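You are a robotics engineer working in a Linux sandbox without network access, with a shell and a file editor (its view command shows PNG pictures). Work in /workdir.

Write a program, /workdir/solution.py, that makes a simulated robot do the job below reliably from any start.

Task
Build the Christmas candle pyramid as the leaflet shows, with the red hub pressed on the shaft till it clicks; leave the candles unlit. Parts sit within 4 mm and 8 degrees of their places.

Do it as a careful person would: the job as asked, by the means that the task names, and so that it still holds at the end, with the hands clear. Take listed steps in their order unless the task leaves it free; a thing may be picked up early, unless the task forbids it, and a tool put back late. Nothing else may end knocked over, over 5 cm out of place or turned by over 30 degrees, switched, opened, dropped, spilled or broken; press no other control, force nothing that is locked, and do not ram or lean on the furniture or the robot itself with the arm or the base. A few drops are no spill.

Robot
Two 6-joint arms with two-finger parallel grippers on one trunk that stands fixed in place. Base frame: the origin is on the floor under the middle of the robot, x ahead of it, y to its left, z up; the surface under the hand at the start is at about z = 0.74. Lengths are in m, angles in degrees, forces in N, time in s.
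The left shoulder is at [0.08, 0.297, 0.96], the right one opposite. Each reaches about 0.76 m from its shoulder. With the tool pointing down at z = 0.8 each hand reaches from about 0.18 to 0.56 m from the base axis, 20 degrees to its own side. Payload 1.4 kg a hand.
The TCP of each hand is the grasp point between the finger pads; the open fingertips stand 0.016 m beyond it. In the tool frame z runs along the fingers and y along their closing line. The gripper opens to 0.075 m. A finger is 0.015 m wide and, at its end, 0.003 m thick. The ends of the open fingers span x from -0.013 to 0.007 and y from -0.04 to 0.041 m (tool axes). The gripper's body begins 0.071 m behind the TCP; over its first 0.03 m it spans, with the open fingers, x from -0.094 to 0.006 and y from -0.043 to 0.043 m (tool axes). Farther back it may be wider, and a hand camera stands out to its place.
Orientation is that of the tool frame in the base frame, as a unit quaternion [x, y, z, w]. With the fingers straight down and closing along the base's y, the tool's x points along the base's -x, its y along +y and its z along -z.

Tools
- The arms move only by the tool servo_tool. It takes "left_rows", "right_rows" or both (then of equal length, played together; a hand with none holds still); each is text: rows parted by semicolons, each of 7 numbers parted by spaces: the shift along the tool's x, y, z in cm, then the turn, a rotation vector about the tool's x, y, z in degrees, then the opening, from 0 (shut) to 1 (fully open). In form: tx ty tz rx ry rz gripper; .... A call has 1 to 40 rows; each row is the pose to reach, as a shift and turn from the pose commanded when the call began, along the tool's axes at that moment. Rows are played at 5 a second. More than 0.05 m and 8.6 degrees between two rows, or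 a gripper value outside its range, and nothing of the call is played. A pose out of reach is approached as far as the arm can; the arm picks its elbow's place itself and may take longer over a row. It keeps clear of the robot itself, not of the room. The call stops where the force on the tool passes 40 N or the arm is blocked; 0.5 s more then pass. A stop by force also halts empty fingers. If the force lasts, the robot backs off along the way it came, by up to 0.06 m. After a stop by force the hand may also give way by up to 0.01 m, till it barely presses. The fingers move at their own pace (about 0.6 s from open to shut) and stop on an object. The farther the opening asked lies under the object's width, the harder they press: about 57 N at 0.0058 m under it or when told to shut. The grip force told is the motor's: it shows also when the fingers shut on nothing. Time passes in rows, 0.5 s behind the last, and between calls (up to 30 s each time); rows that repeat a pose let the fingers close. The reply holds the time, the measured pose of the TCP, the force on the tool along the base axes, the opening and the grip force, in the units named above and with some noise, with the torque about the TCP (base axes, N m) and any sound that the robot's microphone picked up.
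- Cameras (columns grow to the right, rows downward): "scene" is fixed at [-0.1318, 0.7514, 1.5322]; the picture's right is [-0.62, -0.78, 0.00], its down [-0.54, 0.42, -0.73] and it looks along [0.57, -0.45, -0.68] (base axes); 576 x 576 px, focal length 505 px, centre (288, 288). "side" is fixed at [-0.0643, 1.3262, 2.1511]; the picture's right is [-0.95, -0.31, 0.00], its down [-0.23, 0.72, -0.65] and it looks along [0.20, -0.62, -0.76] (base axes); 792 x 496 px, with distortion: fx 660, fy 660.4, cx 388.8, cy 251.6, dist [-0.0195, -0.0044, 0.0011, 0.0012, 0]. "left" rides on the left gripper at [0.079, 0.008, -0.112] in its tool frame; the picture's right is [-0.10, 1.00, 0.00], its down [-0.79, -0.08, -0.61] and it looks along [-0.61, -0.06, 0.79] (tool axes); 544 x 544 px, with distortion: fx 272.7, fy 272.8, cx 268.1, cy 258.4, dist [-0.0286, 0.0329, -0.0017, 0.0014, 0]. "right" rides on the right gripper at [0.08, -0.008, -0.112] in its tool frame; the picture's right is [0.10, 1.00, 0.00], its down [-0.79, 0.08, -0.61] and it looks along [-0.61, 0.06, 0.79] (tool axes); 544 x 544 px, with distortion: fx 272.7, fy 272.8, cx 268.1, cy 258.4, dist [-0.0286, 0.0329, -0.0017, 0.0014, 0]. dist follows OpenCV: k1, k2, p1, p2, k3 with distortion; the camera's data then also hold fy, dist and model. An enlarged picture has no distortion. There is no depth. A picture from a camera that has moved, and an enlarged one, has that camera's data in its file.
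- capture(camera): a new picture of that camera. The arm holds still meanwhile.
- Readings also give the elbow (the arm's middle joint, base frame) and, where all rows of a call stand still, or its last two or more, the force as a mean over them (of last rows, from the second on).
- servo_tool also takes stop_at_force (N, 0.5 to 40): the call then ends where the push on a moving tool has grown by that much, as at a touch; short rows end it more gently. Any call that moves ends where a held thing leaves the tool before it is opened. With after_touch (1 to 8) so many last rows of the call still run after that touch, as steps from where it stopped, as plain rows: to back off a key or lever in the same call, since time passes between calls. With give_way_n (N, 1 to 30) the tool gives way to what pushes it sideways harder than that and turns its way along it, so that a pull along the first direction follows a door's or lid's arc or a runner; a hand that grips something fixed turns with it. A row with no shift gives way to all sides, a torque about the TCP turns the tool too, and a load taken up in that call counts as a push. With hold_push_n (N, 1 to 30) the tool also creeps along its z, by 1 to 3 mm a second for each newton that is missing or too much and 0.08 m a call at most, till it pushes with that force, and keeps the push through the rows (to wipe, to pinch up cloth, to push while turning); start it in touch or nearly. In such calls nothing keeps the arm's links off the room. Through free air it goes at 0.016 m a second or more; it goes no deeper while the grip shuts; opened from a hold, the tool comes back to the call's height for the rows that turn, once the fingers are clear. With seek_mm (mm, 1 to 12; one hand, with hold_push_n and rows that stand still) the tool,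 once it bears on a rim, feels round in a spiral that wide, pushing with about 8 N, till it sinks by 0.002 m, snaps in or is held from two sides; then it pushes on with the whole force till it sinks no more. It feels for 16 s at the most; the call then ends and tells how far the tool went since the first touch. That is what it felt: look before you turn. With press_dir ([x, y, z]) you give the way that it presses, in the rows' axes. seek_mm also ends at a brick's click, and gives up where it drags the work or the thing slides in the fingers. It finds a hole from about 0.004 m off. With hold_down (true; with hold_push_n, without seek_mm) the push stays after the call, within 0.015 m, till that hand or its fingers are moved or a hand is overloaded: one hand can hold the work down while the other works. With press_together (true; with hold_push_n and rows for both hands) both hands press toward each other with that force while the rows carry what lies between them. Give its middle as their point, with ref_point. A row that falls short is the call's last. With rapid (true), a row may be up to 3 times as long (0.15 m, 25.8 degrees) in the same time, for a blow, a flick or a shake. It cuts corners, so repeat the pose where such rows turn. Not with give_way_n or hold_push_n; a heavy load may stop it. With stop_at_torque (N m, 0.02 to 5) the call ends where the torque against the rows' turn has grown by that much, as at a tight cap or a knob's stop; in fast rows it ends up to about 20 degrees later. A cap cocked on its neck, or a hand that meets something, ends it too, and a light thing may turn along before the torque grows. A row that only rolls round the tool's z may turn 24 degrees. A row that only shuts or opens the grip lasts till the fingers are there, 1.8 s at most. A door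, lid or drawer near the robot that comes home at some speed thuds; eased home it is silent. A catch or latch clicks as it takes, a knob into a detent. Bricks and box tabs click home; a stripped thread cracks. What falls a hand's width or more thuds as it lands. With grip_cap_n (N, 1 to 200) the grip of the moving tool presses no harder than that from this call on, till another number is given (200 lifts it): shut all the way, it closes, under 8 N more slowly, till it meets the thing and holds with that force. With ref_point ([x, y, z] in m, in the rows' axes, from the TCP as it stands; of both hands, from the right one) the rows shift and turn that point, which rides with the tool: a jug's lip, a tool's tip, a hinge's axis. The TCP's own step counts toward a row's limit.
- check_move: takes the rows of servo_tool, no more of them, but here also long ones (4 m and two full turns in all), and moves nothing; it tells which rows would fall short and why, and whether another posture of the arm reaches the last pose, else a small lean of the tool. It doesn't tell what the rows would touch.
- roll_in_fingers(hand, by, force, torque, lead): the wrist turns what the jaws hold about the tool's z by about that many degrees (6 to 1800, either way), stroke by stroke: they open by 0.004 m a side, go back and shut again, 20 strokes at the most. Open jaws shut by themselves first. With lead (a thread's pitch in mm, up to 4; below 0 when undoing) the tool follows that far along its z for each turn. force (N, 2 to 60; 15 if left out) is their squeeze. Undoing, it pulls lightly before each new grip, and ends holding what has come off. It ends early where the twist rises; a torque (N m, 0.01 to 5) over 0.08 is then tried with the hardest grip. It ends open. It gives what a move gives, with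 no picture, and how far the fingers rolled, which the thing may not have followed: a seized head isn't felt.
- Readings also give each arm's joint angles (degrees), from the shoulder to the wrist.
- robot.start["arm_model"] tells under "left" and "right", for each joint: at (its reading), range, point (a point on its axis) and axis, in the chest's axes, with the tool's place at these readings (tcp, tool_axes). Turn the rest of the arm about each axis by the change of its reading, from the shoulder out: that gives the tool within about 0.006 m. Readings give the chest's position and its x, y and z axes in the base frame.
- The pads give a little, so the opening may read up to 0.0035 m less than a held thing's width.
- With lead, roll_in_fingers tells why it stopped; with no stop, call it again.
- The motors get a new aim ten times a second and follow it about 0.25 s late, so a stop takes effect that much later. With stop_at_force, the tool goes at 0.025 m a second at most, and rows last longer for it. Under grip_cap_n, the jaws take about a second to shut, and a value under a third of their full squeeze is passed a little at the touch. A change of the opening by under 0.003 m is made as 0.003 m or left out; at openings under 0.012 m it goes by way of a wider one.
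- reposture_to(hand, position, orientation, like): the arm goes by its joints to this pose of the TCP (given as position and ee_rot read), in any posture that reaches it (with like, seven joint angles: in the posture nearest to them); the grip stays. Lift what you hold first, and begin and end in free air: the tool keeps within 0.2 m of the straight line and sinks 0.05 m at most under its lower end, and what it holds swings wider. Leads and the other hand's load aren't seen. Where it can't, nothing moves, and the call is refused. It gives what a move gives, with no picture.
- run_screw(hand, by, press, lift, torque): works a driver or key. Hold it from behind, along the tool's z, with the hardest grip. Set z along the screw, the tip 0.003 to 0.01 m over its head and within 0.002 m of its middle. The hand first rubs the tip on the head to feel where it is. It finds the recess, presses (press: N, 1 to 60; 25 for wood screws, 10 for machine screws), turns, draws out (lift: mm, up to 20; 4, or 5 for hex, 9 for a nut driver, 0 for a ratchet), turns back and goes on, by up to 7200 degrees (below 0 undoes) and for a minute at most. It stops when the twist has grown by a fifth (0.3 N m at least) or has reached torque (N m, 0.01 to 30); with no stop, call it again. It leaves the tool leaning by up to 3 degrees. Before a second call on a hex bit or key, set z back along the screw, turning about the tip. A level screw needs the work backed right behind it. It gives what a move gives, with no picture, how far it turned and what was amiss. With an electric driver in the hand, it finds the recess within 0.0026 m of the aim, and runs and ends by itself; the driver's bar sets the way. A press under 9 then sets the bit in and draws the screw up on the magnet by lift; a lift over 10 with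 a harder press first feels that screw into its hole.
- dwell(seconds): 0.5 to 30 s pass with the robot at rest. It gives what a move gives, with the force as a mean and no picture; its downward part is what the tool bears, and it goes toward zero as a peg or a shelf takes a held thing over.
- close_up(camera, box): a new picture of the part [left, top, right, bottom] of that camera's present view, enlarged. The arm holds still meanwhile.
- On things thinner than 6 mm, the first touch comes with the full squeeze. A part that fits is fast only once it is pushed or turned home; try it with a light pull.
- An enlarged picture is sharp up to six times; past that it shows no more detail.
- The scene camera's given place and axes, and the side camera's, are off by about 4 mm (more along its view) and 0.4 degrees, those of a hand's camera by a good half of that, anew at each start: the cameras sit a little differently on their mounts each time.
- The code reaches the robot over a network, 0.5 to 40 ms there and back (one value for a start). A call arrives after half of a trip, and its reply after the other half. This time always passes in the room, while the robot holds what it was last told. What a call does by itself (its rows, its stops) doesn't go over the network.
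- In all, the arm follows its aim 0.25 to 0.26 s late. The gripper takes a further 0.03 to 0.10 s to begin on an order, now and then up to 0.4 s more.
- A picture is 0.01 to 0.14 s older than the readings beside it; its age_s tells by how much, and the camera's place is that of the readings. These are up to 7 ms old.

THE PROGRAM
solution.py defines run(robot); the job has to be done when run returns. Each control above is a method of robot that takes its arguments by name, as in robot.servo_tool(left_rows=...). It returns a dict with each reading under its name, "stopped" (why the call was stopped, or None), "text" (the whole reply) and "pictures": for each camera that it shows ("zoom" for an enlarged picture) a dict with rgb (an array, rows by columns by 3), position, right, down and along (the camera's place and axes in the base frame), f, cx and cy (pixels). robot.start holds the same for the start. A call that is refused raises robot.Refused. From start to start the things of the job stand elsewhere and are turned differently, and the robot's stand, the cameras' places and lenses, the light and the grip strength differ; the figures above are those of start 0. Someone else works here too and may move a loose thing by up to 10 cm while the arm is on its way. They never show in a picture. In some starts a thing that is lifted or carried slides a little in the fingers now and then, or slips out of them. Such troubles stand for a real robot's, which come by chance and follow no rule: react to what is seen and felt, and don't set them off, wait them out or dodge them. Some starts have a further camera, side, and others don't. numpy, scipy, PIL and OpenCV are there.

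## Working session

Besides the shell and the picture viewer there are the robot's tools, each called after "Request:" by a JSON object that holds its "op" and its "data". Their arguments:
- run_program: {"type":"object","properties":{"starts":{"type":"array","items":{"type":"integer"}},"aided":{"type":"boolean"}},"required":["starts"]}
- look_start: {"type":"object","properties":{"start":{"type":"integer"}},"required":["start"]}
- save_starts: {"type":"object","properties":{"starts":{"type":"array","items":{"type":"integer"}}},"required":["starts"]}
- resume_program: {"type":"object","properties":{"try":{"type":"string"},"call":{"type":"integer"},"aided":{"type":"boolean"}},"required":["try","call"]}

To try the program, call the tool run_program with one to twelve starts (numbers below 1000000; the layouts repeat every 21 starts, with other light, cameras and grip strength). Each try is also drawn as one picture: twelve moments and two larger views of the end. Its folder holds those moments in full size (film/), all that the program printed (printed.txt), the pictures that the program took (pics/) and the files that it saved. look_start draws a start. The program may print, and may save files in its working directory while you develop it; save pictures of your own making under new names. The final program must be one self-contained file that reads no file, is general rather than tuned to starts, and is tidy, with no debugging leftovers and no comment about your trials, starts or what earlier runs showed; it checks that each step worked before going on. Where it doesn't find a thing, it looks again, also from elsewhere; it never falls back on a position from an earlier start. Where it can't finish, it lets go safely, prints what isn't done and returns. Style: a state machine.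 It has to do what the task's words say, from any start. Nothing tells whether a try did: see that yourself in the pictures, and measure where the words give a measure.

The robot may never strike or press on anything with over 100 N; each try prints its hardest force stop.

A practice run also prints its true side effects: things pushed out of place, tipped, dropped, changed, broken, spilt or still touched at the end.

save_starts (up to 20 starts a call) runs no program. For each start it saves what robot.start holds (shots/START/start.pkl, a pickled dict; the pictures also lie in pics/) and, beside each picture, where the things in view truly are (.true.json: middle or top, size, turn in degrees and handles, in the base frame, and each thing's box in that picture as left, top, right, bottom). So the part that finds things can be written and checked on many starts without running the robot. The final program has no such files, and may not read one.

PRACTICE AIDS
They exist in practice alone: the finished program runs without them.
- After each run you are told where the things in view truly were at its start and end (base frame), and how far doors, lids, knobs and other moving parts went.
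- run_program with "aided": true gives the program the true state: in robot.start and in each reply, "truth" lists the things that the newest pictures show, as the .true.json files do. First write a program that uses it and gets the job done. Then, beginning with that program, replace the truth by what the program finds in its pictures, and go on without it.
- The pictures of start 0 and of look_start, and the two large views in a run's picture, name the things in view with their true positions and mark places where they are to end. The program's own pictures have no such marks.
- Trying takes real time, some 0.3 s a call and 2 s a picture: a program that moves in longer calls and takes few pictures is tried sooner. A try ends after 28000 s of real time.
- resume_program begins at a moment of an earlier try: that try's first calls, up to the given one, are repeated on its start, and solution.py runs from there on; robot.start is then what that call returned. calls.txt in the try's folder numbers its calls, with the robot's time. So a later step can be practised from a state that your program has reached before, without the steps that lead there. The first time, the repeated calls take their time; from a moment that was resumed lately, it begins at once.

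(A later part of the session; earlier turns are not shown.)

```bash
cd /workdir && cat src/h_world.py src/i_grips.py
```

```text
# ---------------------------------------------------------------------------------------------
# The parts: how each may be held, and what is known of where it is.
# ---------------------------------------------------------------------------------------------

SPIN = 10 * DEG
SIGHT = ry(-16 * DEG) @ EZ
TILTS = np.concatenate([np.arange(-165, 0, 15), np.arange(0, 60, 6), np.arange(60, 181, 15)]) * DEG
HOLDERS = {'turntable': [(45, -319, 1)], 'cross': [(45, -192, 0)],
           'pillar': [(-88, -138 - 46 * k, 2) for k in range(4)], 'candle': [(-162, -55 - 48 * k, 0) for k in range(4)],
           'paddle': [(x, y, 7.5) for x in (-140, -4) for y in (170, 245, 320)]}
WHOLE_KIT = vec(-0.33, -0.41), vec(0.14, 0.48)
STATIONS = {'left': [((-0.05, 0.03), (0, 0), 0), ((-0.19, 0.12), (0, 0.2), -0.6), ((-0.18, 0.32), (0, -0.1), 0.6),
                     ((0.02, 0.28), (0.2, 0), 0), ((-0.08, 0.2), (0.5, 0), 0), ((-0.2, 0.25), (0, 0.5), -1.2),
                     ((-0.19, -0.05), (0, -0.2), 0)],
            'right': [((-0.19, -0.3), (0, 0), 0), ((-0.17, -0.1), (0, 0), 0.6), ((0, -0.12), (0.3, 0), 0),
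                      ((0, -0.3), (0.2, 0), -0.6), ((-0.14, -0.22), (0.4, 0.3), 0)]}


class Kind:
    """count: how many the kit has. rolls: the turns about x at which it may rest.
    period: the turn about z that leaves it as good as before. A hold is a spot, its width, how far it lies beyond
    the TCP, a turn of the closing line about x, and how much less it is liked than the best. In mm and degrees."""

    def __init__(self, name, shape, count, rolls, period, holds):
        self.name, self.shape, self.count, self.holds = name, shape, count, holds
        self.rolls, self.period = vec(*rolls) * DEG, period * DEG
        self.tries = 80 if name in ('snowman', 'paddle') else 12 * count + 12
        self.round = self.period < 1.5 * SPIN
        self.spins = pose(rotation=rz(np.arange(1 if shape.flat else 36) * SPIN))
        self.likes = self.spins[::round(self.period / SPIN)]

    def prepare(self, arm):
        """Lists the poses of the hand, in the part's frame, in which only the pads meet the part."""
        grasps = []
        for (spot, width, depth, roll, cost), tilt in itertools.product(self.holds, TILTS):
            for flip in (0, math.pi) if self.shape.flat else (0,):
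                axes = rx(roll * DEG) @ tool_axes(0, tilt, flip)
                G = self.spins @ pose(vec(*spot) * MM - axes @ vec(-2.5 - 0.2 * (9 - depth), 0, depth) * MM, axes)
                points = apply(inv(G[:9:2]), self.shape.skin)
                if min(hand_distance(arm, points, (width + extra) * MM).min() for extra in (4, 12)) > 0.5 * MM:
                    grasps.append((G, np.full(len(G), width * MM), np.full(len(G), cost * MM)))
        self.grasps, self.widths, self.costs = (np.concatenate(column) for column in zip(*grasps))


def make_kinds():
    def along(*holds):
        return [((0, 0, z), width, depth, 0, cost) for z, width, depth, cost in holds]

    stem = [((x, 0, 18.3), width, depth, roll, cost + (x > 30) + (depth > 9)) for x in (22, 38) for depth in (7, 11)
            for width, roll, cost in ((10, 0, 0), (10.7, 90, 1))]
    return {kind.name: kind for kind in (
        Kind('base', base_shape(), 1, [0], 90, []),
        Kind('candle', candle_shape(), 4, [0, 0, 90], 10, along((56, 14, 6, 0), (38, 14, 8, 0.5), (22, 14, 6, 1))),
        Kind('pillar', pillar_shape(), 4, [0, 0, 90], 10, along((119, 16, 5, 0), (68, 15, 6, 0), (17, 16, 5, 1))),
        Kind('tree', tree_shape(), 2, [0, 103], 10, along((34, 24, 9, 0.5), (20, 30, 7, 0), (47, 18, 10, 1))),
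        Kind('hub', hub_shape(), 1, [0, 0, 90, 140], 60, along((29, 14.4, 8, 0), (10, 57.4, 7, 2))),
        Kind('cross', cross_shape(), 1, [0, 0, 170], 90, along((18, 27.4, 9, 0))),
        Kind('turntable', turntable_shape(), 1, [0, 0, 12, 109], 10,
             along((140, 8, 3, 0), (100, 8, 3, 0), (65, 8, 3, 0), (170, 5, 6, 3))),
        Kind('snowman', snowman_shape(), 1, [0, 94], 360, along((44, 22, 7, 0), (19, 28, 7, 1))),
        Kind('paddle', paddle_shape(), 6, np.arange(5, 360, 15), 360, stem))}


class Thing(Frame):
    """A part. Its covariance is in its parent's axes. For the snowman, facing gathers what tells its spin."""

    def __init__(self, kind):
        super().__init__(pose(), None, kind.shape)
        self.kind, self.seat, self.known, self.failures = kind, None, False, 0
        self.covariance, self.facing = spread(1.5, 1.5), np.zeros(len(SPINS))

    def attach(self, parent, covariance):
        super().attach(parent)
        self.covariance = covariance


class Seat:
    """A place of the leaflet, in the frame of the part that carries it, and how far a part sinks into it."""

    def __init__(self, carrier, local, depth):
        self.carrier, self.local, self.depth = carrier, local, depth

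    @property
    def T(self):
        return self.carrier.T @ self.local

    def goal(self, thing):
        """The thing's pose in the seat that needs the least turn from its present one."""
        yaw, period = yaw_of(inv(self.T) @ thing.T), thing.kind.period
        return self.T @ pose(rotation=rz(yaw if thing.kind.round else round(yaw / period) * period))

    def miss(self, thing):
        return gap(thing.T, self.goal(thing))


class World:
    def __init__(self, robot):
        self.kinds = make_kinds()
        self.tray = Frame(pose(), None, tray_shape())
        self.arms = [Arm(robot, 'left'), Arm(robot, 'right')]
        self.parts = [Thing(kind) for kind in self.kinds.values() for _ in range(kind.count)]
        self.unseen = Frame(pose(), None, Shape(grain=12).box(-120, 130, -390, 0, 180, 185).done())
        self.rng = np.random.default_rng(0)
        for kind in self.kinds.values():
            if kind.holds:
                kind.prepare(self.arms[0])

    @property
    def things(self):
        return [part for part in self.parts if part.known]

    def named(self, name):
        return [part for part in self.parts if part.kind.name == name]

    def other(self, arm):
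        return self.arms[arm is self.arms[0]]

    def holder(self, thing):
        return next((arm for arm in self.arms if arm.held is thing), None)

    def riders(self, carrier):
        return [thing for thing in self.things if carrier in thing.chain()]

    def hands(self):
        return [solid for arm in self.arms for solid in arm.solids()]

    def solids(self):
        return [self.tray] + self.things + self.hands()

    def space(self, arm, skip=(), alone=False):
        """Till the tall turntable has been found, the hands stay above it wherever it may be."""
        skip = list(skip) + self.riders(arm.hand) + (self.riders(self.other(arm).hand) if alone else [])
        return Space(arm, [self.tray] + [thing for thing in self.things if thing not in skip]
                     + [self.unseen] * (not self.things), None if alone else self.other(arm))

    # ----- looking

    def fit(self, arms, views, loose, reaches):
        """Corrects the hands' poses by the tray, and the loose things (each with how far it may have moved) with them."""
        free = {arm.hand: arm.doubt() for arm in arms} | {thing: thing.covariance + noise for thing, noise in loose.items()}
        fit = Fit(views, [self.tray] + list(loose), self.solids(), free, reaches)
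        for arm in arms:
            arm.learn(fit.spread(arm.hand))
        for thing in loose:
            thing.covariance = fit.spread(thing)
        fit.views = views
        return fit

    def look(self, arms, loose, spot, radius, reaches, wide=2):
        """Enlarged pictures of a spot from each arm, and whole ones from so many of them."""
        return self.fit(arms, [arm.snap() for arm in arms[:wide]] + [arm.snap(spot, radius) for arm in arms], loose, reaches)

    def locate(self, arm):
        """Finds the tray in one picture without a close guess. Returns whether it did."""
        view, best = arm.snap(), (0.62, None)
        view.gain = None
        Fit([view], arm.fingers, arm.solids(), {arm.camera: spread(2.5, 0.2)}, (6, 3, 1.5))
        arm.stalk.local = pose(arm.camera.local[:3, 3])
        for camera in camera_guesses(view, [self.tray]):
            arm.hand.local = camera @ inv(arm.camera.local)
            share, count = Fit([view], [self.tray], self.solids(), {arm.hand: spread(15, 2)}, (12, 8, 5, 2.5)).support()
            if count > 150 and share > best[0]:
                best = share, arm.hand.local
        found = best[1]
        if found is not None:
            arm.anchor = shifted(arm.anchor, (found - arm.true_pose(arm.state))[:3, 3] * (1, 1, 0))
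            arm.doubt()
            arm.hand.local = found
            arm.learn(spread(3, 0.5))
            arm.gain = view.balance(self.tray)
            self.fit([arm], [view], {}, (5, 2.5, 1.5))
        arm.moved_to(arm.reading)
        return found is not None

    def find_tray(self, arm):
        self.park(self.other(arm))
        for x, y in itertools.product((-0.13, -0.19, -0.07), (0, -0.07, 0.07)):
            self.travel(arm, self.vantage(arm, vec(x, y + (0.08 if arm.side == 'left' else -0.15), 0), 0.42, vec(0.3, 0, -1)))
            if self.locate(arm):
                return
        raise Blocked('the tray is not in sight')

    def tour(self, arm, stations, distance):
        """Views from above each station: a spot, the slant of the sight and the hand's spin."""
        views = []
        self.park(self.other(arm))
        for spot, slant, spin in stations:
            with contextlib.suppress(NoWay):
                self.travel(arm, self.vantage(arm, vec(*spot, 0), distance, vec(*slant, -1), spin))
                fit = self.look([arm], {}, vec(*spot, 0), distance / 2, (14, 7, 3.5, 1.5))
                if fit.support()[0] > 0.45:
                    views += [view.keep(self.hands() + [arm.held for arm in self.arms if arm.held]) for view in fit.views]
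        return views

    def find(self, views, low, high, hints=()):
        """Looks in a box for the parts that aren't known, first in the tray's holders and at hints (a kind and a pose)."""
        hints = [*hints, *((self.kinds[name], pose(vec(*spot) * MM)) for name in HOLDERS for spot in HOLDERS[name])]
        evidence = Evidence([view for view in views if view.dist is not None], low, high)
        for thing in self.things:
            evidence.explain(thing)
        for kind in self.kinds.values():
            missing = [part for part in self.named(kind.name) if not part.known]
            if missing:
                solids = [thing for thing in self.things if not any(part in thing.chain() for part in missing)]
                guesses = [(1, T) for hint, T in hints if hint is kind] + evidence.guesses(kind.shape, kind.rolls, self.rng)
                for part, frame in zip(missing, detect(kind, len(missing), views, guesses, [self.tray] + solids)):
                    self.adopt(part, frame.T)
                    evidence.explain(part)
                    log('   found', kind.name, '%.2f' % frame.share, part.T[:3, 3] * 1000, 'tilt %.0f yaw %.0f' % (math.acos(min(1, part.T[2, 2])) / DEG, yaw_of(part.T) / DEG))

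    def adopt(self, part, T):
        """Of the poses that look alike, takes the one nearest to the last. The base lies flat on the tray."""
        likes = T @ pose(rotation=rz(np.arange(part.shape.symmetry) * 2 * math.pi / part.shape.symmetry))
        T = min(likes, key=lambda like: norm(gap(part.T, like)[3:]))
        part.known, part.parent, part.local, part.covariance = True, None, T, spread(1.5, 1.5)
        if not part.kind.holds:
            part.local, part.covariance = pose(T[:3, 3] * (1, 1, 0), rz(yaw_of(T))), spread((1.5, 1.5, 0.1), (0.05, 0.05, 1))

    # ----- going places

    def travel(self, arm, q, opening=None):
        """Takes the arm, with what it holds, to a posture by a free way."""
        way = self.space(arm).way(arm.q, q, max(arm.width, opening or 0), arm.load())
        if way is None:
            raise NoWay('no free way')
        if opening is not None:
            arm.grip = opening / FULL_OPENING
        arm.droop = np.zeros(3)
        arm.follow([q for q in way for _ in range(2)][:-1], 30 * MM)

    def first_free(self, arm, q, margin, wish=None):
        space = self.space(arm)
        for some in np.array_split(q, 1 + len(q) // 12):
            for posture in some[space.clearance(some, arm.width, arm.load()) > margin]:
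                if wish is None or wish(posture):
                    return posture
        raise NoWay('no free place for the hand')

    def park(self, arm):
        """Takes the arm out of the other's way."""
        side = np.sign(arm.root[1])
        q, room = arm.angles(arm.stand @ pose([(0.24, side * y, z) for z in (1.02, 1.06) for y in (0.38, 0.33, 0.28, 0.24, 0.2)],
                                              tool_axes(0, 8 * DEG)))
        q = self.first_free(arm, q[room > 0], 15 * MM)
        if np.abs(q - arm.q).max() > 10 * DEG:
            self.travel(arm, q)

    def outlooks(self, arm, spot, distance):
        """Postures in which the hand's camera sees a spot above the fingers, their sights, spins and costs."""
        bearing = math.atan2(*(spot - arm.footing()[:3, 3])[1::-1])
        headings, leans, spins, stretch = (grid.ravel() for grid in np.meshgrid(
            bearing + np.arange(-60, 61, 20) * DEG, np.arange(-20, 71, 10) * DEG, np.arange(-90, 91, 30) * DEG, (1, 1.25, 1.6)))
        axes = tool_axes(headings, leans, spins)
        sight = axes @ SIGHT
        q, room = arm.angles(pose(spot - sight * distance * stretch[:, None] - axes @ arm.camera.local[:3, 3], axes))
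        cost = stretch + 0.1 * np.abs(q[:, 4]) + 0.02 / np.maximum(room, 1e-3)
        return [column[room > 0.05] for column in (q, sight, spins, cost)]

    def vantage(self, arm, spot, distance, toward=-EZ, spin=0.0):
        """A free posture from which the hand's camera sees a spot, looking about that way."""
        q, sight, spins, cost = self.outlooks(arm, spot, distance)
        return self.first_free(arm, q[np.argsort(cost + norm(sight - unit(toward)) + 0.2 * np.abs(spins - spin))[:240]], 15 * MM)

    def watch(self, worker, points, skip):
        """Brings the other hand's camera to see some points across the worker's line of sight. Returns the arms that see."""
        arm, spot = self.other(worker), points.mean(0)
        q, sight, spins, cost = self.outlooks(arm, spot, 0.27)
        across = np.abs(sight @ unit(spot - worker.camera.T[:3, 3]))
        solids = [solid for solid in self.things + worker.solids() if solid not in skip]

        def clear_view(posture):
            eye = apply(arm.pose_at(posture), arm.camera.local[:3, 3])
            rays = eye + (points - eye) * np.linspace(0, 1, 20)[:, None, None]
            hidden = (norm(rays[..., None, :] - worker.balls_at(worker.q)) < LINK_RADII).any((0, 2))
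            for solid in solids:
                back = inv(solid.T)
                hidden |= solid.shape.hides(apply(back, eye), apply(back, points), 0.5 * MM)
            return hidden.mean() < 0.25

        try:
            order = np.argsort(0.6 * cost + 2 * across ** 2 + np.abs(sight[:, 2] + 0.6) + 0.05 * np.abs(spins))
            self.travel(arm, self.first_free(arm, q[order[:400]], 16 * MM, clear_view))
        except NoWay:
            return [worker]
        return [worker, arm]


# ---------------------------------------------------------------------------------------------
# Choosing grips: which hand takes a part how, and whether it has to be handed over on the way.
# Scores are lengths, about the room that a grip leaves; 0 or less means that it won't do.
# ---------------------------------------------------------------------------------------------

BACK_OFF = 35 * MM
TAKE_GAP, LEAVE_GAP = 16 * MM, 9 * MM

GOOD = 4.5 * MM
SCORE = operator.attrgetter('score')
Grip = collections.namedtuple('Grip', 'arm G width score index')
Route = collections.namedtuple('Route', 'score thing grips posture turn')
NO_ROUTE = Route(0, None, [], None, 0)


def rate(space, T, openings, lift, watch=None):
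    """Scores hand poses by reach and clearance, there, backed off and lifted. The camera should see watch."""
    arm = space.arm
    q, room = arm.angles(np.array([T, T @ pose((0, 0, -BACK_OFF)), shifted(T, EZ * lift)]))
    room, lean = room.min(0), np.arccos(np.clip(-T[:, 2, 2], -1, 1))
    fine = room > 0.04
    if watch is not None:
        seen = apply(inv(T @ arm.camera.local), watch)
        fine &= (np.abs(seen[:, :2]) < 0.8 * seen[:, 2:]).all(1)
    clear = np.where(fine, 9 * MM, 0)
    for opening, stage in itertools.product(np.unique(openings[fine]), q):
        i = np.flatnonzero((openings == opening) & (clear > 1.5 * MM))
        clear[i] = np.minimum(clear[i], space.clearance(stage[i], opening))
    comfort = 4 * np.minimum(room / 0.25, 1) - 5 * np.maximum(lean - 45 * DEG, 0) - 2 * np.abs(q[0, :, 4]) ** 2
    return np.where(clear > 1.5 * MM, np.maximum(clear + comfort * MM, 0.1 * MM), 0)


def both(a, b):
    return np.where(np.minimum(a, b) > 0, np.minimum(a, b) * 0.8 + (a + b) * 0.1, 0)


def less(scores, costs):
    return np.where(scores > 0, np.maximum(scores - costs, 0.1 * MM), 0)


def buried(world, thing):
    """Whether lifting the thing would lift another."""
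    skins = [apply(other.T, other.shape.skin) for other in world.things if other is not thing and other not in thing.chain()]
    points = apply(inv(shifted(np.array([thing.T] * 3), np.outer((10, 18, 26), EZ) * MM)), np.vstack(skins))
    return thing.shape.distance(points).min() < -0.5 * MM


def sample_grips(arm, kind, scores, count, rng):
    """Some varied grips, the better ones the likelier."""
    scores = less(scores, kind.costs)
    order = np.argsort(-(scores / (1.5 * MM) + rng.gumbel(size=len(scores))))
    return [Grip(arm, kind.grasps[i], kind.widths[i], scores[i], i) for i in order[scores[order] > 0][:count]]


class Meetings:
    """Finds postures in which one hand can take a thing from the other."""

    def __init__(self, world, thing):
        self.world, self.thing = world, thing
        self.spaces = {arm: world.space(arm, [thing], alone=True) for arm in world.arms}
        self.offers = {}
        for arm in world.arms:
            side = np.sign(arm.root[1])
            axes = tool_axes(*(grid.ravel() * DEG for grid in np.meshgrid(
                -side * np.arange(-30, 121, 30), np.arange(0, 101, 20), np.arange(-120, 121, 30))))
            spots = vec(*[(x, y, z) for x in (0.34, 0.42) for y in (-0.06, 0.06) for z in (0.89, 0.99)])
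            T = (arm.stand @ pose(spots[:, None], axes)).reshape(-1, 4, 4)
            q, room = arm.angles(T)
            self.offers[arm] = T[room > 0.15], q[room > 0.15], room[room > 0.15]

    def apart(self, a, b):
        """The gap between the hands, the second on its way in."""
        points = hand_points(a.arm, a.width + LEAVE_GAP, 'skin')
        ways = [inv(b.G @ pose((0, 0, -b_back))) @ a.G @ pose((0, 0, -a_back))
                for a_back, b_back in ((0, 0), (0.015, 0), (0, 0.015), (BACK_OFF, 0), (0, BACK_OFF))]
        return hand_distance(b.arm, apply(np.float32(ways), np.float32(points)), b.width + TAKE_GAP).min()

    def find(self, a, b):
        """The score and the posture of the giver, for the giver's grip a and the taker's b."""
        apart = self.apart(a, b)
        if apart < 5 * MM:
            return 0, None
        T, q, room = self.offers[a.arm]
        taker = T @ inv(a.G) @ b.G
        r, other_room = b.arm.angles(np.array([taker, taker @ pose((0, 0, -BACK_OFF))]))
        room = np.minimum(room, other_room.min(0))
        merit = np.minimum(room, 0.3) - 0.1 * (q[:, 4] ** 2 + r[0, :, 4] ** 2) - 0.5 * T[:, 2, 3] - 0.05 * (T[:, 2, 2] + taker[:, 2, 2])
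        order = np.argsort(-merit)
        order = order[room[order] > 0.1][:36]
        for i in np.array_split(order, 3) if len(order) else ():
            mine, theirs = a.arm.balls_at(q[i]), b.arm.balls_at(r[0, i])
            clear = np.min([
                self.spaces[a.arm].clearance(q[i], a.width + LEAVE_GAP, (self.thing.shape, inv(a.G))),
                self.spaces[b.arm].clearance(r[0, i], b.width + TAKE_GAP),
                self.spaces[b.arm].clearance(r[1, i], b.width + TAKE_GAP),
                (norm(mine[:, :, None] - theirs[:, None]) - LINK_RADII[:, None] - LINK_RADII).min((1, 2), initial=1) - 25 * MM], 0)
            if (clear > 13 * MM).any():
                best = i[np.argmax(clear > 13 * MM)]
                return min(apart - 2 * MM, 9 * MM) + 4 * MM * min(room[best] / 0.25, 1), q[best]
        return 0, None


class Router:
    """Finds the grips that bring one of some like things into one of some seats.
    The seats come round to the hand if the pivot, which carries them, is first turned."""

    def __init__(self, world, things, seats, pivot):
        self.world, self.things, self.seats, self.pivot = world, things, seats, pivot
        self.kind, self.holder = things[0].kind, world.holder(things[0])
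        self.taking, self.leaving = functools.cache(self.taking), functools.cache(self.leaving)

    def taking(self, arm, thing):
        """A score for each of the kind's grasps, to pick the thing up."""
        kind = self.kind
        return rate(self.world.space(arm, [thing], alone=True), thing.T @ kind.grasps, kind.widths + TAKE_GAP, 25 * MM)

    def placing(self, arm, G, widths, turn):
        """Scores for grasps at each of the seats."""
        before = self.pivot.local
        self.pivot.local = before @ pose(rotation=rz(turn))
        space = self.world.space(arm, self.things if len(self.things) == 1 else [], alone=True)
        scores = np.array([rate(space, seat.T @ G, widths + LEAVE_GAP, seat.depth + 15 * MM, seat.T[:3, 3]) for seat in self.seats])
        self.pivot.local = before
        return less(scores, (1.5 + abs(turn)) * MM if turn else 0)

    def leaving(self, arm, turn):
        """A score for each of the kind's grasps, to put the thing into the best of the seats."""
        kind = self.kind
        alike = self.placing(arm, kind.grasps, kind.widths, turn).max(0).reshape(-1, len(kind.likes), len(kind.spins) // len(kind.likes))
        return np.broadcast_to(alike.max(1, keepdims=True), alike.shape).ravel()

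    def seating(self, turn):
        """For the thing in the hand: the best score, its seat and the hand's pose there."""
        G = self.kind.likes @ inv(self.holder.held.local)
        scores = self.placing(self.holder, G, np.full(len(G), self.holder.width), turn)
        k, i = np.unravel_index((scores * self.world.rng.uniform(0.97, 1, scores.shape)).argmax(), scores.shape)
        return scores[k, i], self.seats[k], self.seats[k].T @ G[i]

    def direct(self, turns):
        """The best route in one hand."""
        if self.holder:
            return max((Route(self.seating(turn)[0], self.holder.held, [], None, turn) for turn in turns), key=SCORE)
        best = NO_ROUTE
        for arm, thing, turn in itertools.product(self.world.arms, self.things, turns):
            if self.taking(arm, thing).any():
                scores = less(both(self.taking(arm, thing), self.leaving(arm, turn)), self.kind.costs)
                i = (scores * self.world.rng.uniform(0.95 if not thing.failures else 0.6, 1, len(scores))).argmax()
                grip = Grip(arm, self.kind.grasps[i], self.kind.widths[i], scores[i], i)
                best = max(best, Route(scores[i], thing, [grip], None, turn), key=SCORE)
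        return best

    def passing(self, passes, turns):
        """The best route with so many passes from hand to hand. Its posture is the giver's at the first."""
        world, kind, holder, best = self.world, self.kind, self.holder, NO_ROUTE
        for thing, first in itertools.product(self.things, [holder] if holder else world.arms):
            if best.score > GOOD or not (holder or self.taking(first, thing).any()):
                continue
            meetings, last = Meetings(world, thing), world.other(first) if passes % 2 else first
            ends = np.array([self.leaving(last, turn) for turn in turns])
            givers = ([Grip(first, inv(thing.local), first.width, 13 * MM, None)] if holder else
                      sample_grips(first, kind, self.taking(first, thing), 12, world.rng))
            takers = sample_grips(last, kind, ends.max(0), 150 if holder and passes == 1 else 16, world.rng)
            middles = sample_grips(world.other(first), kind, np.full(len(kind.grasps), 13 * MM), 150, world.rng)
            known = {}
            for chain in sorted(itertools.product(givers, *[middles] * (passes - 1), takers), key=lambda chain: -min(map(SCORE, chain))):
                score = min(map(SCORE, chain))
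                if best.score and score <= best.score + 0.7 * MM:
                    break
                for a, b in zip(chain, chain[1:]):
                    if score > best.score:
                        if (id(a), id(b)) not in known:
                            known[id(a), id(b)] = meetings.find(a, b)
                        score = min(score, known[id(a), id(b)][0])
                if score > best.score:
                    best = Route(score, thing, chain, known[id(chain[0]), id(chain[1])][1], turns[ends[:, chain[-1].index].argmax()])
        return best

    def best(self, turns):
        """The simplest route that is good, or else the best."""
        best = NO_ROUTE
        for passes, some in itertools.product((0, 1, 2), ([0.0], turns)):
            if len(some) and best.score < GOOD - passes * MM:
                best = max(best, self.passing(passes, some) if passes else self.direct(some), key=SCORE)
        return best


def steering(carrier, turn, shift):
    """The motion that turns a carrier about its upright axis and shifts it."""
    return shifted(turned(pose(), rz(turn), carrier.T[:3, 3]), shift)


def stroke(world, handle, carrier, turn, shift):
    """The grip on a handle that takes a free hand farthest through such a motion, and the share that it does."""
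    kind, best = handle.kind, (0, 0, None)
    count = math.ceil(max(abs(turn) / SPIN, norm(shift) / (10 * MM)))
    T = handle.T @ kind.grasps
    costs = kind.costs + kind.grasps[:, 2, 3] * 0.05 * np.any(shift)
    for arm in [arm for arm in world.arms if not arm.held]:
        scores = rate(world.space(arm, [handle], alone=True), T, kind.widths + TAKE_GAP, 0)
        space = world.space(arm, world.riders(carrier), alone=True)
        for k in range(1, count + 1):
            i = np.flatnonzero(scores > 3 * MM)
            if len(i):
                moved = steering(carrier, turn * k / count, shift * k / count) @ T[i]
                scores[i] = np.minimum(scores[i], rate(space, moved, kind.widths[i] + LEAVE_GAP, 0))
                j = np.argmax(np.where(scores > 3 * MM, scores * world.rng.uniform(0.9, 1, len(scores)) - costs, -1))
                if scores[j] > 3 * MM and (k / count, scores[j] - costs[j]) > best[:2]:
                    best = k / count, scores[j] - costs[j], Grip(arm, kind.grasps[j], kind.widths[j], scores[j], j)
    return best[2], best[0]
```

```bash
cd /workdir && cat src/j_hands.py src/k_job.py && cat dev/mk.sh dev/hook.py dev/off.py dev/fake.py dev/d.sh dev/ed.py
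```

```text
# ---------------------------------------------------------------------------------------------
# Handling: each step is aimed and checked through the hands' cameras.
# ---------------------------------------------------------------------------------------------

HOVER = 5 * MM


class Lost(Exception):
    """A thing is not where it was believed to be."""


def resting(scale):
    """How a thing may slide and turn on what it lies on."""
    return spread(vec(1, 1, 0.2) * scale, vec(0.15, 0.15, 1) * scale)


def in_hand(thing, scale):
    """How a thing may shift and swing between the pads, in the tool's axes."""
    lever = np.eye(6)
    lever[:3, 3:] = np.cross(thing.local[:3, 3], np.eye(3))
    return lever @ spread(vec(2, 0.5, 2) * scale, vec(1.5, 4, 1.5) * scale) @ lever.T


def play(thing, scale):
    """How a thing may have moved, and each of the parts that carry it."""
    noises = {}
    for part in thing.chain():
        if isinstance(part, Thing):
            if part.parent is None:
                noises[part] = resting(scale) if part.kind.holds else spread(vec(1, 1, 0) * scale, vec(0, 0, 0.6) * scale)
            elif isinstance(part.parent, Thing):
                noises[part] = spread(vec(0.3, 0.3, 0.15) * scale, vec(0.6, 0.6, 2) * scale)
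            else:
                noises[part] = in_hand(part, scale / 2)
    return noises


def stirred(T, radius, count):
    """Poses on a level spiral out from T, and T again."""
    return [shifted(T, polar(radius * math.sqrt(k / count), k * 1.1)) for k in range(count + 1)] + [T]


class Hands:
    def __init__(self, world):
        self.world = world

    def sight(self, eyes, things, scale, reaches, spot=None, wide=2):
        """Measures things, and what carries them. Raises Lost for one that isn't there."""
        loose = {part: noise for thing in things for part, noise in play(thing, scale).items()}
        before = {part: (part.local, part.covariance) for part in loose}
        fit = self.world.look(eyes, loose, *spot or (things[0].middle, things[0].shape.radius * 1.15 + 5 * MM), reaches, wide)
        for thing in things:
            share, count = fit.support(thing)
            if share < 0.42 or count < 20:
                for part in loose:
                    part.local, part.covariance = before[part]
                raise Lost(thing)
        return fit

    def face(self, thing, fit):
        """Finds out which way the snowman faces."""
        if thing.kind.name == 'snowman':
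            scores = spin_scores(thing.T, thing.shape.spots, fit.views, self.world.solids())
            thing.facing = respin(thing, thing.facing + scores)
            log('   facing', '%.1f' % thing.facing.max(), '%.1f' % thing.facing[20:-20].max(), 'yaw %.0f' % (yaw_of(thing.T) / DEG))

    def close_on(self, thing, grip):
        """Goes to just behind the grip's pose, aims, goes in and shuts the fingers."""
        arm = grip.arm
        self.world.travel(arm, arm.angles(thing.T @ grip.G @ pose((0, 0, -BACK_OFF)))[0], grip.width + TAKE_GAP)
        self.sight([arm], [thing], 2, (9, 5, 2.5, 1.2))
        arm.glide(thing.T @ grip.G @ pose((0, 0, -12 * MM)), 10 * MM)
        for _ in range(4):
            arm.hover(thing.T @ grip.G)
            self.sight([arm], [thing], 0.5, (4, 2, 1.2))
            miss = gap(arm.hand.T, thing.T @ grip.G)[:3] @ arm.hand.T[:3, :3]
            log('   grasp miss', miss * 1000)
            if (np.abs(miss) < vec(2.2, 1.5, 2.2) * MM).all():
                break
        arm.set_grip(0)
        log('   width', arm.width * 1000, grip.width * 1000)
        if not -5 * MM < arm.width - grip.width < 6 * MM:
            arm.set_grip(grip.width + TAKE_GAP)
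            raise Lost(thing)

    def hold(self, arm, thing):
        thing.attach(arm.hand, spread(0.5, 0.5))
        arm.held, thing.seat = thing, None

    def open(self, arm):
        arm.held = None
        arm.set_grip(arm.width + LEAVE_GAP + 2 * MM)

    def back_off(self, arm):
        arm.glide(arm.hand.T @ pose((0, 0, -BACK_OFF)), 8 * MM)

    def take(self, thing, grip):
        arm = grip.arm
        self.world.park(self.world.other(arm))
        self.close_on(thing, grip)
        self.hold(arm, thing)
        arm.glide(shifted(arm.hand.T, EZ * 25 * MM), 6 * MM)
        self.face(thing, self.sight([arm], [thing], 2, (7, 4, 2, 1.2)))

    def hand_over(self, thing, grip, posture):
        world, taker = self.world, grip.arm
        giver = world.other(taker)
        world.park(taker)
        world.travel(giver, posture)
        self.sight([giver], [thing], 2, (7, 4, 2, 1.2))
        self.close_on(thing, grip)
        self.hold(taker, thing)
        self.open(giver)
        self.back_off(giver)
        self.face(thing, self.sight([taker], [thing], 2, (7, 4, 2, 1.2)))
        world.park(giver)

    def insert(self, eyes, seat):
        """Lines the held thing up over a seat, feels for the hole and lowers the thing into it."""
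        arm, thing = eyes[0], eyes[0].held

        def over(height):
            return shifted(seat.goal(thing), EZ * height) @ inv(thing.local)

        def measure(scale, reaches, strain=0.0, wide=1):
            """How far the thing is off the seat's axis and above its floor."""
            spot = (seat.T[:3, 3] + EZ * seat.depth + thing.middle) / 2, max(50 * MM, 0.85 * thing.shape.radius)
            arm.strain = strain
            try:
                self.sight(eyes, [thing, seat.carrier], scale, reaches, spot, wide)
            finally:
                arm.strain = 0.0
            miss = seat.miss(thing)
            log('   at', (miss[:3] + EZ * seat.depth) * 1000, miss[3:] / DEG, 'short', arm.shortfall() * 1000, arm.force)
            return norm(miss[:2]), -miss[2]

        measure(2, (8, 4, 2, 1.2), wide=2)
        for attempt in range(8):
            for _ in range(3):
                arm.hover(over(seat.depth + HOVER))
                if measure(0.5, (4, 2, 1))[0] < 2.2 * MM:
                    break
            arm.creep([over(seat.depth + MM)] + stirred(over(seat.depth - 3.5 * MM), min(1.5 + attempt / 2, 3) * MM, 6 + 2 * attempt))
            aside, height = measure(0.6, (4, 2, 1), 0.3)
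            for push in (1.5, 3, 5, 7):
                if height > seat.depth - 1.5 * MM and (aside > 1.1 * MM or push > 3):
                    break
                arm.creep(stirred(over(max(height - 14 * MM, 0)), MM, 5), push)
                aside, height = measure(0.7, (5, 2.5, 1.2), push / 6)
                if height < 1.3 * MM:
                    return
            arm.creep([shifted(arm.hand.T, EZ * (seat.depth + 2 * HOVER - height))])
        raise Blocked('it does not go in')

    def put(self, arm, seat, T, guide=None):
        """Brings the held thing over its seat, where the hand's pose will be T, and into it.
        A thing that has to be threaded on something first goes by way of that guide."""
        world, thing, first = self.world, arm.held, guide or seat
        world.park(world.other(arm))
        mouth = first.T[:3, 3] + EZ * first.depth
        world.travel(arm, arm.angles(shifted(T, mouth + EZ * 15 * MM - seat.T[:3, 3]))[0])
        eyes = world.watch(arm, mouth + np.vstack([with_z(ring(12 * MM, 4), z * MM) for z in (2, 20)]), [thing])
        log('   eyes', len(eyes), [unit(mouth - eye.camera.T[:3, 3]) for eye in eyes], norm(mouth - eyes[-1].camera.T[:3, 3]))
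        if guide:
            self.insert(eyes, guide)
        self.insert(eyes, seat)
        arm.creep([arm.hand.T])
        thing.attach(seat.carrier, spread(0.8, 1.5))
        thing.seat = seat
        self.open(arm)
        self.back_off(arm)
        self.face(thing, self.sight(eyes, [thing], 1.5, (5, 2.5, 1.2)))
        off = seat.miss(thing)
        log('   final', off[:3] * 1000, off[3:] / DEG, 'at', thing.local[:3, 3] * 1000)

    def steer(self, handle, carrier, grip, turn, shift):
        """Turns and shifts a carrier by a part that sits on it."""
        arm = grip.arm
        self.world.park(self.world.other(arm))
        self.close_on(handle, grip)
        start, parent = arm.hand.T, carrier.parent
        shares = np.linspace(0, 1, 2 + int(max(abs(turn) / (5 * DEG), norm(shift) / (5 * MM))))[1:]
        q = arm.angles(np.array([steering(carrier, turn * share, shift * share) @ start for share in shares]))[0]
        try:
            arm.follow(q, 8 * MM)
        finally:
            motion = arm.hand.T @ inv(start)
            drift = (apply(motion, handle.T[:3, 3]) - handle.T[:3, 3]) * (1, 1, 0)
            T = steering(carrier, yaw_of(motion), drift * (parent is None)) @ carrier.T
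            carrier.local = T if parent is None else inv(parent.T) @ T
        log('   steered', yaw_of(motion) / DEG, drift * 1000, arm.force)
        self.open(arm)
        self.back_off(arm)
        self.sight([arm], [carrier], 3, (12, 7, 3.5, 1.5))


# ---------------------------------------------------------------------------------------------
# The job as a state machine. Each state is a method that returns the next state.
# ---------------------------------------------------------------------------------------------

Step = collections.namedtuple('Step', 'name seats pivot')


class Job:
    def __init__(self, robot):
        self.robot, self.world = robot, World(robot)
        self.hands = Hands(self.world)
        self.base, self.turntable, self.cross, self.hub = (self.world.named(name)[0] for name in ('base', 'turntable', 'cross', 'hub'))
        base, turntable = self.base, self.turntable

        def seats(carrier, radius, angles, z, depth):
            return [Seat(carrier, pose(polar(radius * MM, angle * DEG, z * MM), rz(angle * DEG)), depth * MM) for angle in angles]

        self.steps = [Step('turntable', seats(base, 0, [0], 6, 12), None),
                      Step('snowman', seats(turntable, 35, [180], 16, 7), turntable),
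                      Step('tree', seats(turntable, 35, [60, -60], 16, 7), turntable),
                      Step('pillar', seats(base, 73.5, [45, -45, 135, -135], 8, 10), None),
                      Step('cross', seats(base, 0, [0], 134, 11), None),
                      Step('candle', seats(base, 85, [0, 90, -90, 180], 6, 12), base),
                      Step('hub', seats(turntable, 0, [30], 164, 16), turntable),
                      Step('paddle', seats(self.hub, 19, range(0, 360, 60), 6, 13), turntable)]
        self.step = self.route = self.trouble = self.motion = None
        self.troubles = 0

    def run(self, state=None):
        state = state or self.survey
        while state:
            log('==', state.__name__, 'call', self.robot.n)
            try:
                state = state()
            except (Blocked, Lost, self.robot.Refused) as trouble:
                log('!! trouble', repr(trouble), trouble.args[0].kind.name if isinstance(trouble, Lost) else '')
                self.trouble, self.troubles = trouble, self.troubles + 1
                state = self.recover if self.troubles < MOST_TROUBLES else None

    def free_seats(self, step):
        return [seat for seat in step.seats if not any(part.seat is seat for part in self.world.parts)]

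    # ----- finding the parts

    def survey(self):
        world, views = self.world, []
        left, right = world.arms
        if not world.things:
            right.glide(right.stand @ pose((0.27, -0.22, 1.02), tool_axes(0, 0)), 30 * MM)
        for arm in world.arms:
            if arm.gain is None:
                if arm is right:
                    right.anchor = left.stand @ pose(right.root)
                    right.moved_to(right.reading)
                world.find_tray(arm)
            views += world.tour(arm, STATIONS[arm.side], 0.35)
        for _ in range(3):
            if len(world.things) < len(world.parts):
                world.find(views, *WHOLE_KIT)
        if len(world.things) < len(world.parts):
            raise NoWay('some parts are not in sight')
        return self.choose

    # ----- the leaflet's steps

    def choose(self):
        """Takes up the first step that isn't done."""
        if len(self.world.things) < len(self.world.parts):
            return self.survey
        self.step = next((step for step in self.steps if self.free_seats(step)), None)
        if self.step is None:
            return self.finish
        if self.step.name != 'turntable' and not any(pillar.seat for pillar in self.world.named('pillar')):
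            shift = self.base_shift()
            if norm(shift) > 9 * MM:
                self.motion = self.base, 0.0, shift
                return self.steer
        return self.plan

    def base_shift(self):
        return np.zeros(3)

    def router(self):
        world, step = self.world, self.step
        things = [thing for thing in world.named(step.name) if not thing.seat]
        things = [thing for thing in things if world.holder(thing)] or [thing for thing in things if not buried(world, thing)] or things
        seats = self.free_seats(step)
        if step.name in ('pillar', 'tree'):
            farthest = max(seat.T[0, 3] for seat in seats)
            seats = [seat for seat in seats if seat.T[0, 3] > farthest - 40 * MM]
        return Router(world, things, seats, step.pivot or self.base)

    def plan(self):
        t0 = time.time()  # dev
        span = 90 if self.step.pivot is self.base else 180
        turns = [turn * DEG for turn in range(15 - span, span, 15) if turn and self.step.pivot and not (self.step.name == 'hub' and abs(turn) > 30)]
        self.route = route = self.router().best(turns)
        log('   route', self.step.name, '%.1f' % (route.score * 1000), [(g.arm.side, round(math.acos(-g.G[2, 2]) / DEG), np.round(apply(g.G, (-.003, 0, .006)) * 1000)) for g in route.grips], 'turn %.0f' % (route.turn / DEG), '%.1fs' % (time.time() - t0))
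        if not route.score:
            raise NoWay('no grip brings the %s to its place' % self.step.name)
        if route.turn:
            self.motion = self.step.pivot, route.turn, np.zeros(3)
            return self.steer
        return self.take if not self.world.holder(route.thing) else self.hand_over if route.grips else self.put

    def steer(self):
        """Turns the rotor or the base, or shifts the base, stroke by stroke."""
        carrier, turn, shift = self.motion
        handle = self.cross if carrier is self.base and turn else self.hub if self.hub.seat else self.turntable
        grip, share = stroke(self.world, handle, carrier, turn, shift)
        if not grip:
            raise NoWay('the %s cannot be moved' % carrier.kind.name)
        log('   stroke', carrier.kind.name, grip.arm.side, 'lean %.0f' % (math.acos(-grip.G[2, 2]) / DEG), 'z %.0f' % (grip.G[2, 3] * 1000), '%.0f' % (turn / DEG), shift * 1000, 'share %.2f' % share, '%.1f' % (grip.score * 1000))
        before = carrier.T
        self.hands.steer(handle, carrier, grip, turn * share, shift * share)
        moved = gap(before, carrier.T)
        log('   moved', moved[:3] * 1000, moved[3:] / DEG)
        self.motion = carrier, turn and turn - moved[5], shift * (1 - share)
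        return self.steer if abs(self.motion[1]) > 8 * DEG or share < 1 and np.any(shift) else self.choose

    def take(self):
        self.hands.take(self.route.thing, self.route.grips[0])
        return self.plan

    def hand_over(self):
        self.hands.hand_over(self.route.thing, self.route.grips[1], self.route.posture)
        return self.plan

    def put(self):
        thing, guide = self.route.thing, None
        arm = self.world.holder(thing)
        score, seat, T = self.router().seating(0.0)
        log('   put', arm.side, 'lean %.0f' % (math.acos(-T[2, 2]) / DEG), seat.T[:3, 3] * 1000, '%.1f' % (score * 1000))
        if thing is self.cross:
            shaft = pose(apply(self.turntable.T, EZ * 155 * MM), seat.T[:3, :3])
            guide = Seat(self.turntable, inv(self.turntable.T) @ shaft, 25 * MM)
        self.hands.put(arm, seat, T, guide)
        return self.choose

    # ----- troubles

    def recover(self):
        return None

    def finish(self):
        for arm in self.world.arms:
            self.world.park(arm)


MOST_TROUBLES = 30


def run(robot):
    Job(robot).run()
#!/bin/bash
# dev build: sources, hooks and extra lines; mk.sh [-s STOP] [-r RUN CALL] [files]
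cd /workdir; X=""
while [[ $1 == -* ]]; do case $1 in
 -s) X+="STOP_AT='$2'"$'\n'; shift 2;;
 -r) X+=$(python3 - <<P
import pickle,base64,glob
c=pickle.load(open(glob.glob('runs/$2*/ck%04d.pkl'%$3)[0],'rb')); c['pictures']={s:dict(a['lens']) for s,a in zip(('left','right'),c['arms'])}
print('RESUME=%r'%base64.b64encode(pickle.dumps(c)))
P
)$'\n'; shift 3;;
esac; done
(cat src/*.py dev/rec.py dev/hook.py; echo "$X"; cat /dev/null "$@") > solution.py; python3 -m py_compile solution.py
# ---- dev hooks
import pickle as _pk
_n=[0]
def _state(w):
    ps=w.parts
    return dict(things=[(t.kind.name if t.known else '?',t.T,ps.index(t.parent) if t.parent in ps else ([a.hand for a in w.arms].index(t.parent)-2 if t.parent else None)) for t in ps],
                arms=[dict(T=a.hand.T,cam=a.camera.local,width=a.width,stand=a.stand,state=a.state,cmd=a.aim(),read=a.reading,force=a.force,gain=a.gain) for a in w.arms])
def overlay(view,frames,solids=None,scale=1,fit=None,size=None):
    if size: scale=size/view.rgb.shape[1]
    im=cv2.resize(view.rgb,None,fx=scale,fy=scale,interpolation=cv2.INTER_CUBIC if scale>=1 else cv2.INTER_AREA)
    for o,sup in zip(fit.outlines,np.split(getattr(fit,'marks',np.zeros(0)),np.cumsum([len(o) for o in fit.outlines])[:-1])):
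        if o.view is view:
            px=view.distorted(view.pixels(o.points())[0])*scale
            for p,s in zip(px,sup): cv2.circle(im,tuple(np.int32((p-.5)*16)),10,(0,255,0) if s>.25 else (255,0,255),-1,cv2.LINE_AA,4)
    return im
_fit=World.fit
def _fit2(self,arms,views,loose,reaches):
    before=_state(self); dbt=[a.doubt() for a in arms]; h0=[a.hand.T for a in arms]; l0={t:t.local for t in loose}; cov={self.parts.index(t):t.covariance+c for t,c in loose.items()}
    f=_fit(self,arms,views,loose,reaches); _n[0]+=1
    u=np.r_[[MM]*3,[DEG]*3]; fm=lambda g:' '.join('%5.1f'%v for v in g/u)
    log('     look %d tray %.2f/%d'%(_n[0],*f.support(self.tray)),' '.join('| %s %s m%.0f'%(a.side[0],fm(gap(h,a.hand.T)),gap(h,a.hand.T)@np.linalg.solve(d,gap(h,a.hand.T))) for a,h,d in zip(arms,h0,dbt)))
    for t in loose: log('       %-9s %.2f/%-3d %s | sd %s'%(t.kind.name,*f.support(t),fm(gap(l0[t],t.local)),fm(np.sqrt(np.diag(f.spread(t))))))
    arms[0].robot.note('fit',id=_n[0],sides=[a.side for a in arms],pics=[(v.pic,v.side) for v in views],before=before,after=_state(self),loose=cov,reaches=reaches,doubt=dbt)
    cv2.imwrite('look%03d.jpg'%_n[0],np.hstack([overlay(v,None,fit=f) for v in views])[:,:,::-1],[1,80])
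    return f
World.fit=_fit2
_snap=Arm.snap
def _snap2(self,*a):
    v=_snap(self,*a); v.pic=self.robot.k; v.side=self.side; return v
Arm.snap=_snap2
_logf=open('dev.txt','w')
def log(*a):
    print(*a,file=_logf); _logf.flush()
np.set_printoptions(precision=2,suppress=True,linewidth=190)
_ARM='droop anchor state covariance command reading play mount lens grip gain due width'.split()
def checkpoint(job):
    w=job.world; ps=w.parts; S=[s for st in job.steps for s in st.seats]; fr=ps+[a.hand for a in w.arms]
    return dict(parts=[dict(local=t.local,covariance=t.covariance,known=t.known,facing=t.facing,parent=fr.index(t.parent) if t.parent else None,seat=S.index(t.seat) if t.seat else None) for t in ps],
        arms=[dict({k:({q:v for q,v in a.lens.items() if q!='rgb'} if k=='lens' else getattr(a,k,None)) for k in _ARM},cam=a.camera.local,held=ps.index(a.held) if a.held else None) for a in w.arms],
        job={k:v for k,v in vars(job).items() if isinstance(v,(bool,int,float,np.ndarray)) and k!='troubles'},n=job.robot.n)
def restore(job,c,reply=None):
    w=job.world; ps=w.parts; S=[s for st in job.steps for s in st.seats]; fr=ps+[a.hand for a in w.arms]
    for t,d in zip(ps,c['parts']):
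        vars(t).update(d); t.parent=None if d['parent'] is None else fr[d['parent']]; t.seat=None if d['seat'] is None else S[d['seat']]
    for a,d in zip(w.arms,c['arms']):
        for k in _ARM: setattr(a,k,d.get(k,getattr(a,k,None)))
        a.lens=dict(a.lens,rgb=np.zeros((544,544,3),np.uint8)); a.camera.local=d['cam']; a.stalk.local=pose(d['cam'][:3,3]); a.held=None if d['held'] is None else ps[d['held']]
        a.moved_to(a.reading)
        for finger,sign in zip(a.fingers,(1,-1)): finger.local=pose((0,sign*a.width/2,0))
    vars(job).update(c['job'])
_choose=Job.choose
def choose(self):
    _pk.dump(checkpoint(self),open('ck%04d.pkl'%self.robot.n,'wb'))
    st=next((s for s in self.steps if self.free_seats(s)),None)
    if st and st.name==STOP_AT: return None
    return _choose(self)
Job.choose=choose
STOP_AT=None; RESUME=None
def run(robot):
    robot=Rec(robot)
    if RESUME:
        import base64; c=_pk.loads(base64.b64decode(RESUME)); robot.start=dict(robot.start,pictures=c['pictures']); robot.n=c['n']
    job=Job(robot)
    if RESUME: restore(job,c)
    try: job.run(job.choose if RESUME else None)
    finally: _pk.dump(checkpoint(job),open('end.pkl','wb'))
    print('seated',sum(t.seat is not None for t in job.world.parts),'troubles',job.troubles,'calls',robot.n)
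# offline harness: restore a checkpoint on a stand-in robot, replay the logged looks
from base import *
import glob,pickle
from fake import Fake
_h=open('/workdir/dev/hook.py').read(); exec(_h[_h.index('_ARM='):_h.index('_choose=')])
def log(*a): print(*a)
def rundir(run): return sorted(glob.glob(f'/workdir/runs/{run}') or glob.glob(f'/workdir/runs/{run}*'))[0]
_kinds={}; _prep=Kind.prepare
def _prep2(self,arm):
    if self.name not in _kinds: _prep(self,arm); _kinds[self.name]=self.grasps,self.widths,self.costs
    self.grasps,self.widths,self.costs=_kinds[self.name]
Kind.prepare=_prep2
make_kinds=functools.cache(make_kinds); tray_shape=functools.cache(tray_shape); palm_shape=functools.cache(palm_shape); finger_shape=functools.cache(finger_shape); camera_shape=functools.cache(camera_shape)
def job_at(run,ck='end'):
    d=rundir(run); r=Fake(int(d.split('start')[1])%21,False); r.n=0; job=Job(r)
    c=pickle.load(open(f'{d}/end.pkl' if ck=='end' else f'{d}/ck{ck:04d}.pkl','rb')); restore(job,c)
    for a in job.world.arms:
        r.T[a.side]=a.command; r.r[a.side+'_position']=list(a.command[:3,3]); r.r[a.side+'_ee_rot']=list(Rotation.from_matrix(a.command[:3,:3]).as_quat()); r.r[a.side+'_gripper_width']=a.width
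    return job
def set_state(w,st):
    fr=w.parts+[None]*0
    for a,d in zip(w.arms,st['arms']):
        a.hand.local=d['T']; a.camera.local=d['cam']; a.stalk.local=pose(d['cam'][:3,3]); a.width=d['width']; a.gain=d['gain']; a.held=None
        for f,s in zip(a.fingers,(1,-1)): f.local=pose((0,s*a.width/2,0))
    for t,(n,T,p) in zip(w.parts,st['things']):
        t.known=n!='?'; t.parent=None; t.local=T
    for t,(n,T,p) in zip(w.parts,st['things']):
        if p is not None:
            Frame.attach(t,w.parts[p] if p>=0 else w.arms[p+2].hand)
            if p<0: w.arms[p+2].held=t
def notes(run):
    d=rundir(run); L=load(d); P={}
    for e in L:
        if e['name']!='note' and e['r']['pictures'] and e['name']!='start': P[e['pic']]=e
    return {e['kw']['id']:dict(e['kw'],n=e['n'],get=lambda e=e:[(pic(d,P[k]),s) for k,s in e['kw']['pics']]) for e in L if e['name']=='note' and e['tag']=='fit'}
def views_of(w,n,when='after'):
    set_state(w,n[when]); arm={a.side:a for a in w.arms}
    return [View(p,arm[s].camera,arm[s].gain) for p,s in n['get']()]
def kept(w,N,ids):
    return [v.keep(w.hands()) for i in ids for v in views_of(w,N[i])]
# dev: a kinematic stand-in for the robot, to try the logic offline
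import pickle, numpy as np
from scipy.spatial.transform import Rotation as R_
class Fake:
    class Refused(Exception): pass
    def __init__(s,n,truth=True):
        import json
        s.start=pickle.load(open(f'/workdir/shots/{n}/start.pkl','rb')); s.r={k:v for k,v in s.start.items() if k!='pictures'}
        if truth:
            from truths import things
            s.start['truth']=things(n)
        s.T={h:s._pose(h) for h in('left','right')}; s.T0=dict(s.T); s.held=dict(left=0,right=0); s.rows=0; s.calls=0; s.pics=0
    def _pose(s,h):
        T=np.eye(4); T[:3,3]=s.r[h+'_position']; T[:3,:3]=R_.from_quat(s.r[h+'_ee_rot']).as_matrix(); return T
    def servo_tool(s,**kw):
        s.calls+=1
        for h in('left','right'):
            if h+'_rows' in kw:
                rows=np.array([[float(v) for v in r.split()] for r in kw[h+'_rows'].split(';')]); s.rows+=len(rows)
                assert len(rows)<=40
                S=np.eye(4); S[:3,3]=rows[-1,:3]/100; S[:3,:3]=R_.from_rotvec(np.radians(rows[-1,3:6])).as_matrix(); s.T[h]=s.T[h]@S
                s.r[h+'_position']=list(s.T[h][:3,3]); s.r[h+'_ee_rot']=list(R_.from_matrix(s.T[h][:3,:3]).as_quat()); s.r[h+'_gripper_width']=rows[-1,6]*.075 or s.held[h]
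        return dict(s.r,pictures={},stopped=None)
    def dwell(s,**kw): return dict(s.r,pictures={},stopped=None)
    def _pic(s,camera):
        p=dict(s.start['pictures'][camera]); s.pics+=1
        if camera in s.T:
            M=s.T[camera]@np.linalg.inv(s.T0[camera])
            p['position']=M[:3,:3]@p['position']+M[:3,3]
            for k in('right','down','along'): p[k]=M[:3,:3]@p[k]
        p['rgb']=np.zeros_like(p['rgb']); return p
    def capture(s,camera): return dict(pictures={camera:s._pic(camera)},stopped=None)
    def close_up(s,camera,box): return dict(pictures={'zoom':s._pic(camera)},stopped=None)
#!/bin/bash
# d.sh RUN [from-line-pattern]: the log without the looks
grep -v '^     ' /workdir/runs/$1*/dev.txt | cut -c1-${W:-150}
def sub(f,a,b):
    f='/workdir/'+f; s=open(f).read(); assert s.count(a)==1,(f,a,s.count(a)); open(f,'w').write(s.replace(a,b))
def between(f,a,b,new):
    f='/workdir/'+f; s=open(f).read(); i=s.index(a); j=s.index(b,i) if b else len(s); open(f,'w').write(s[:i]+new+s[j:])
A,B,C,Dd,E,F,G,H,I,J,K=('src/'+n+'.py' for n in 'a_geo b_shape c_parts d_see e_find f_arm g_plan h_world i_grips j_hands k_job'.split())
```

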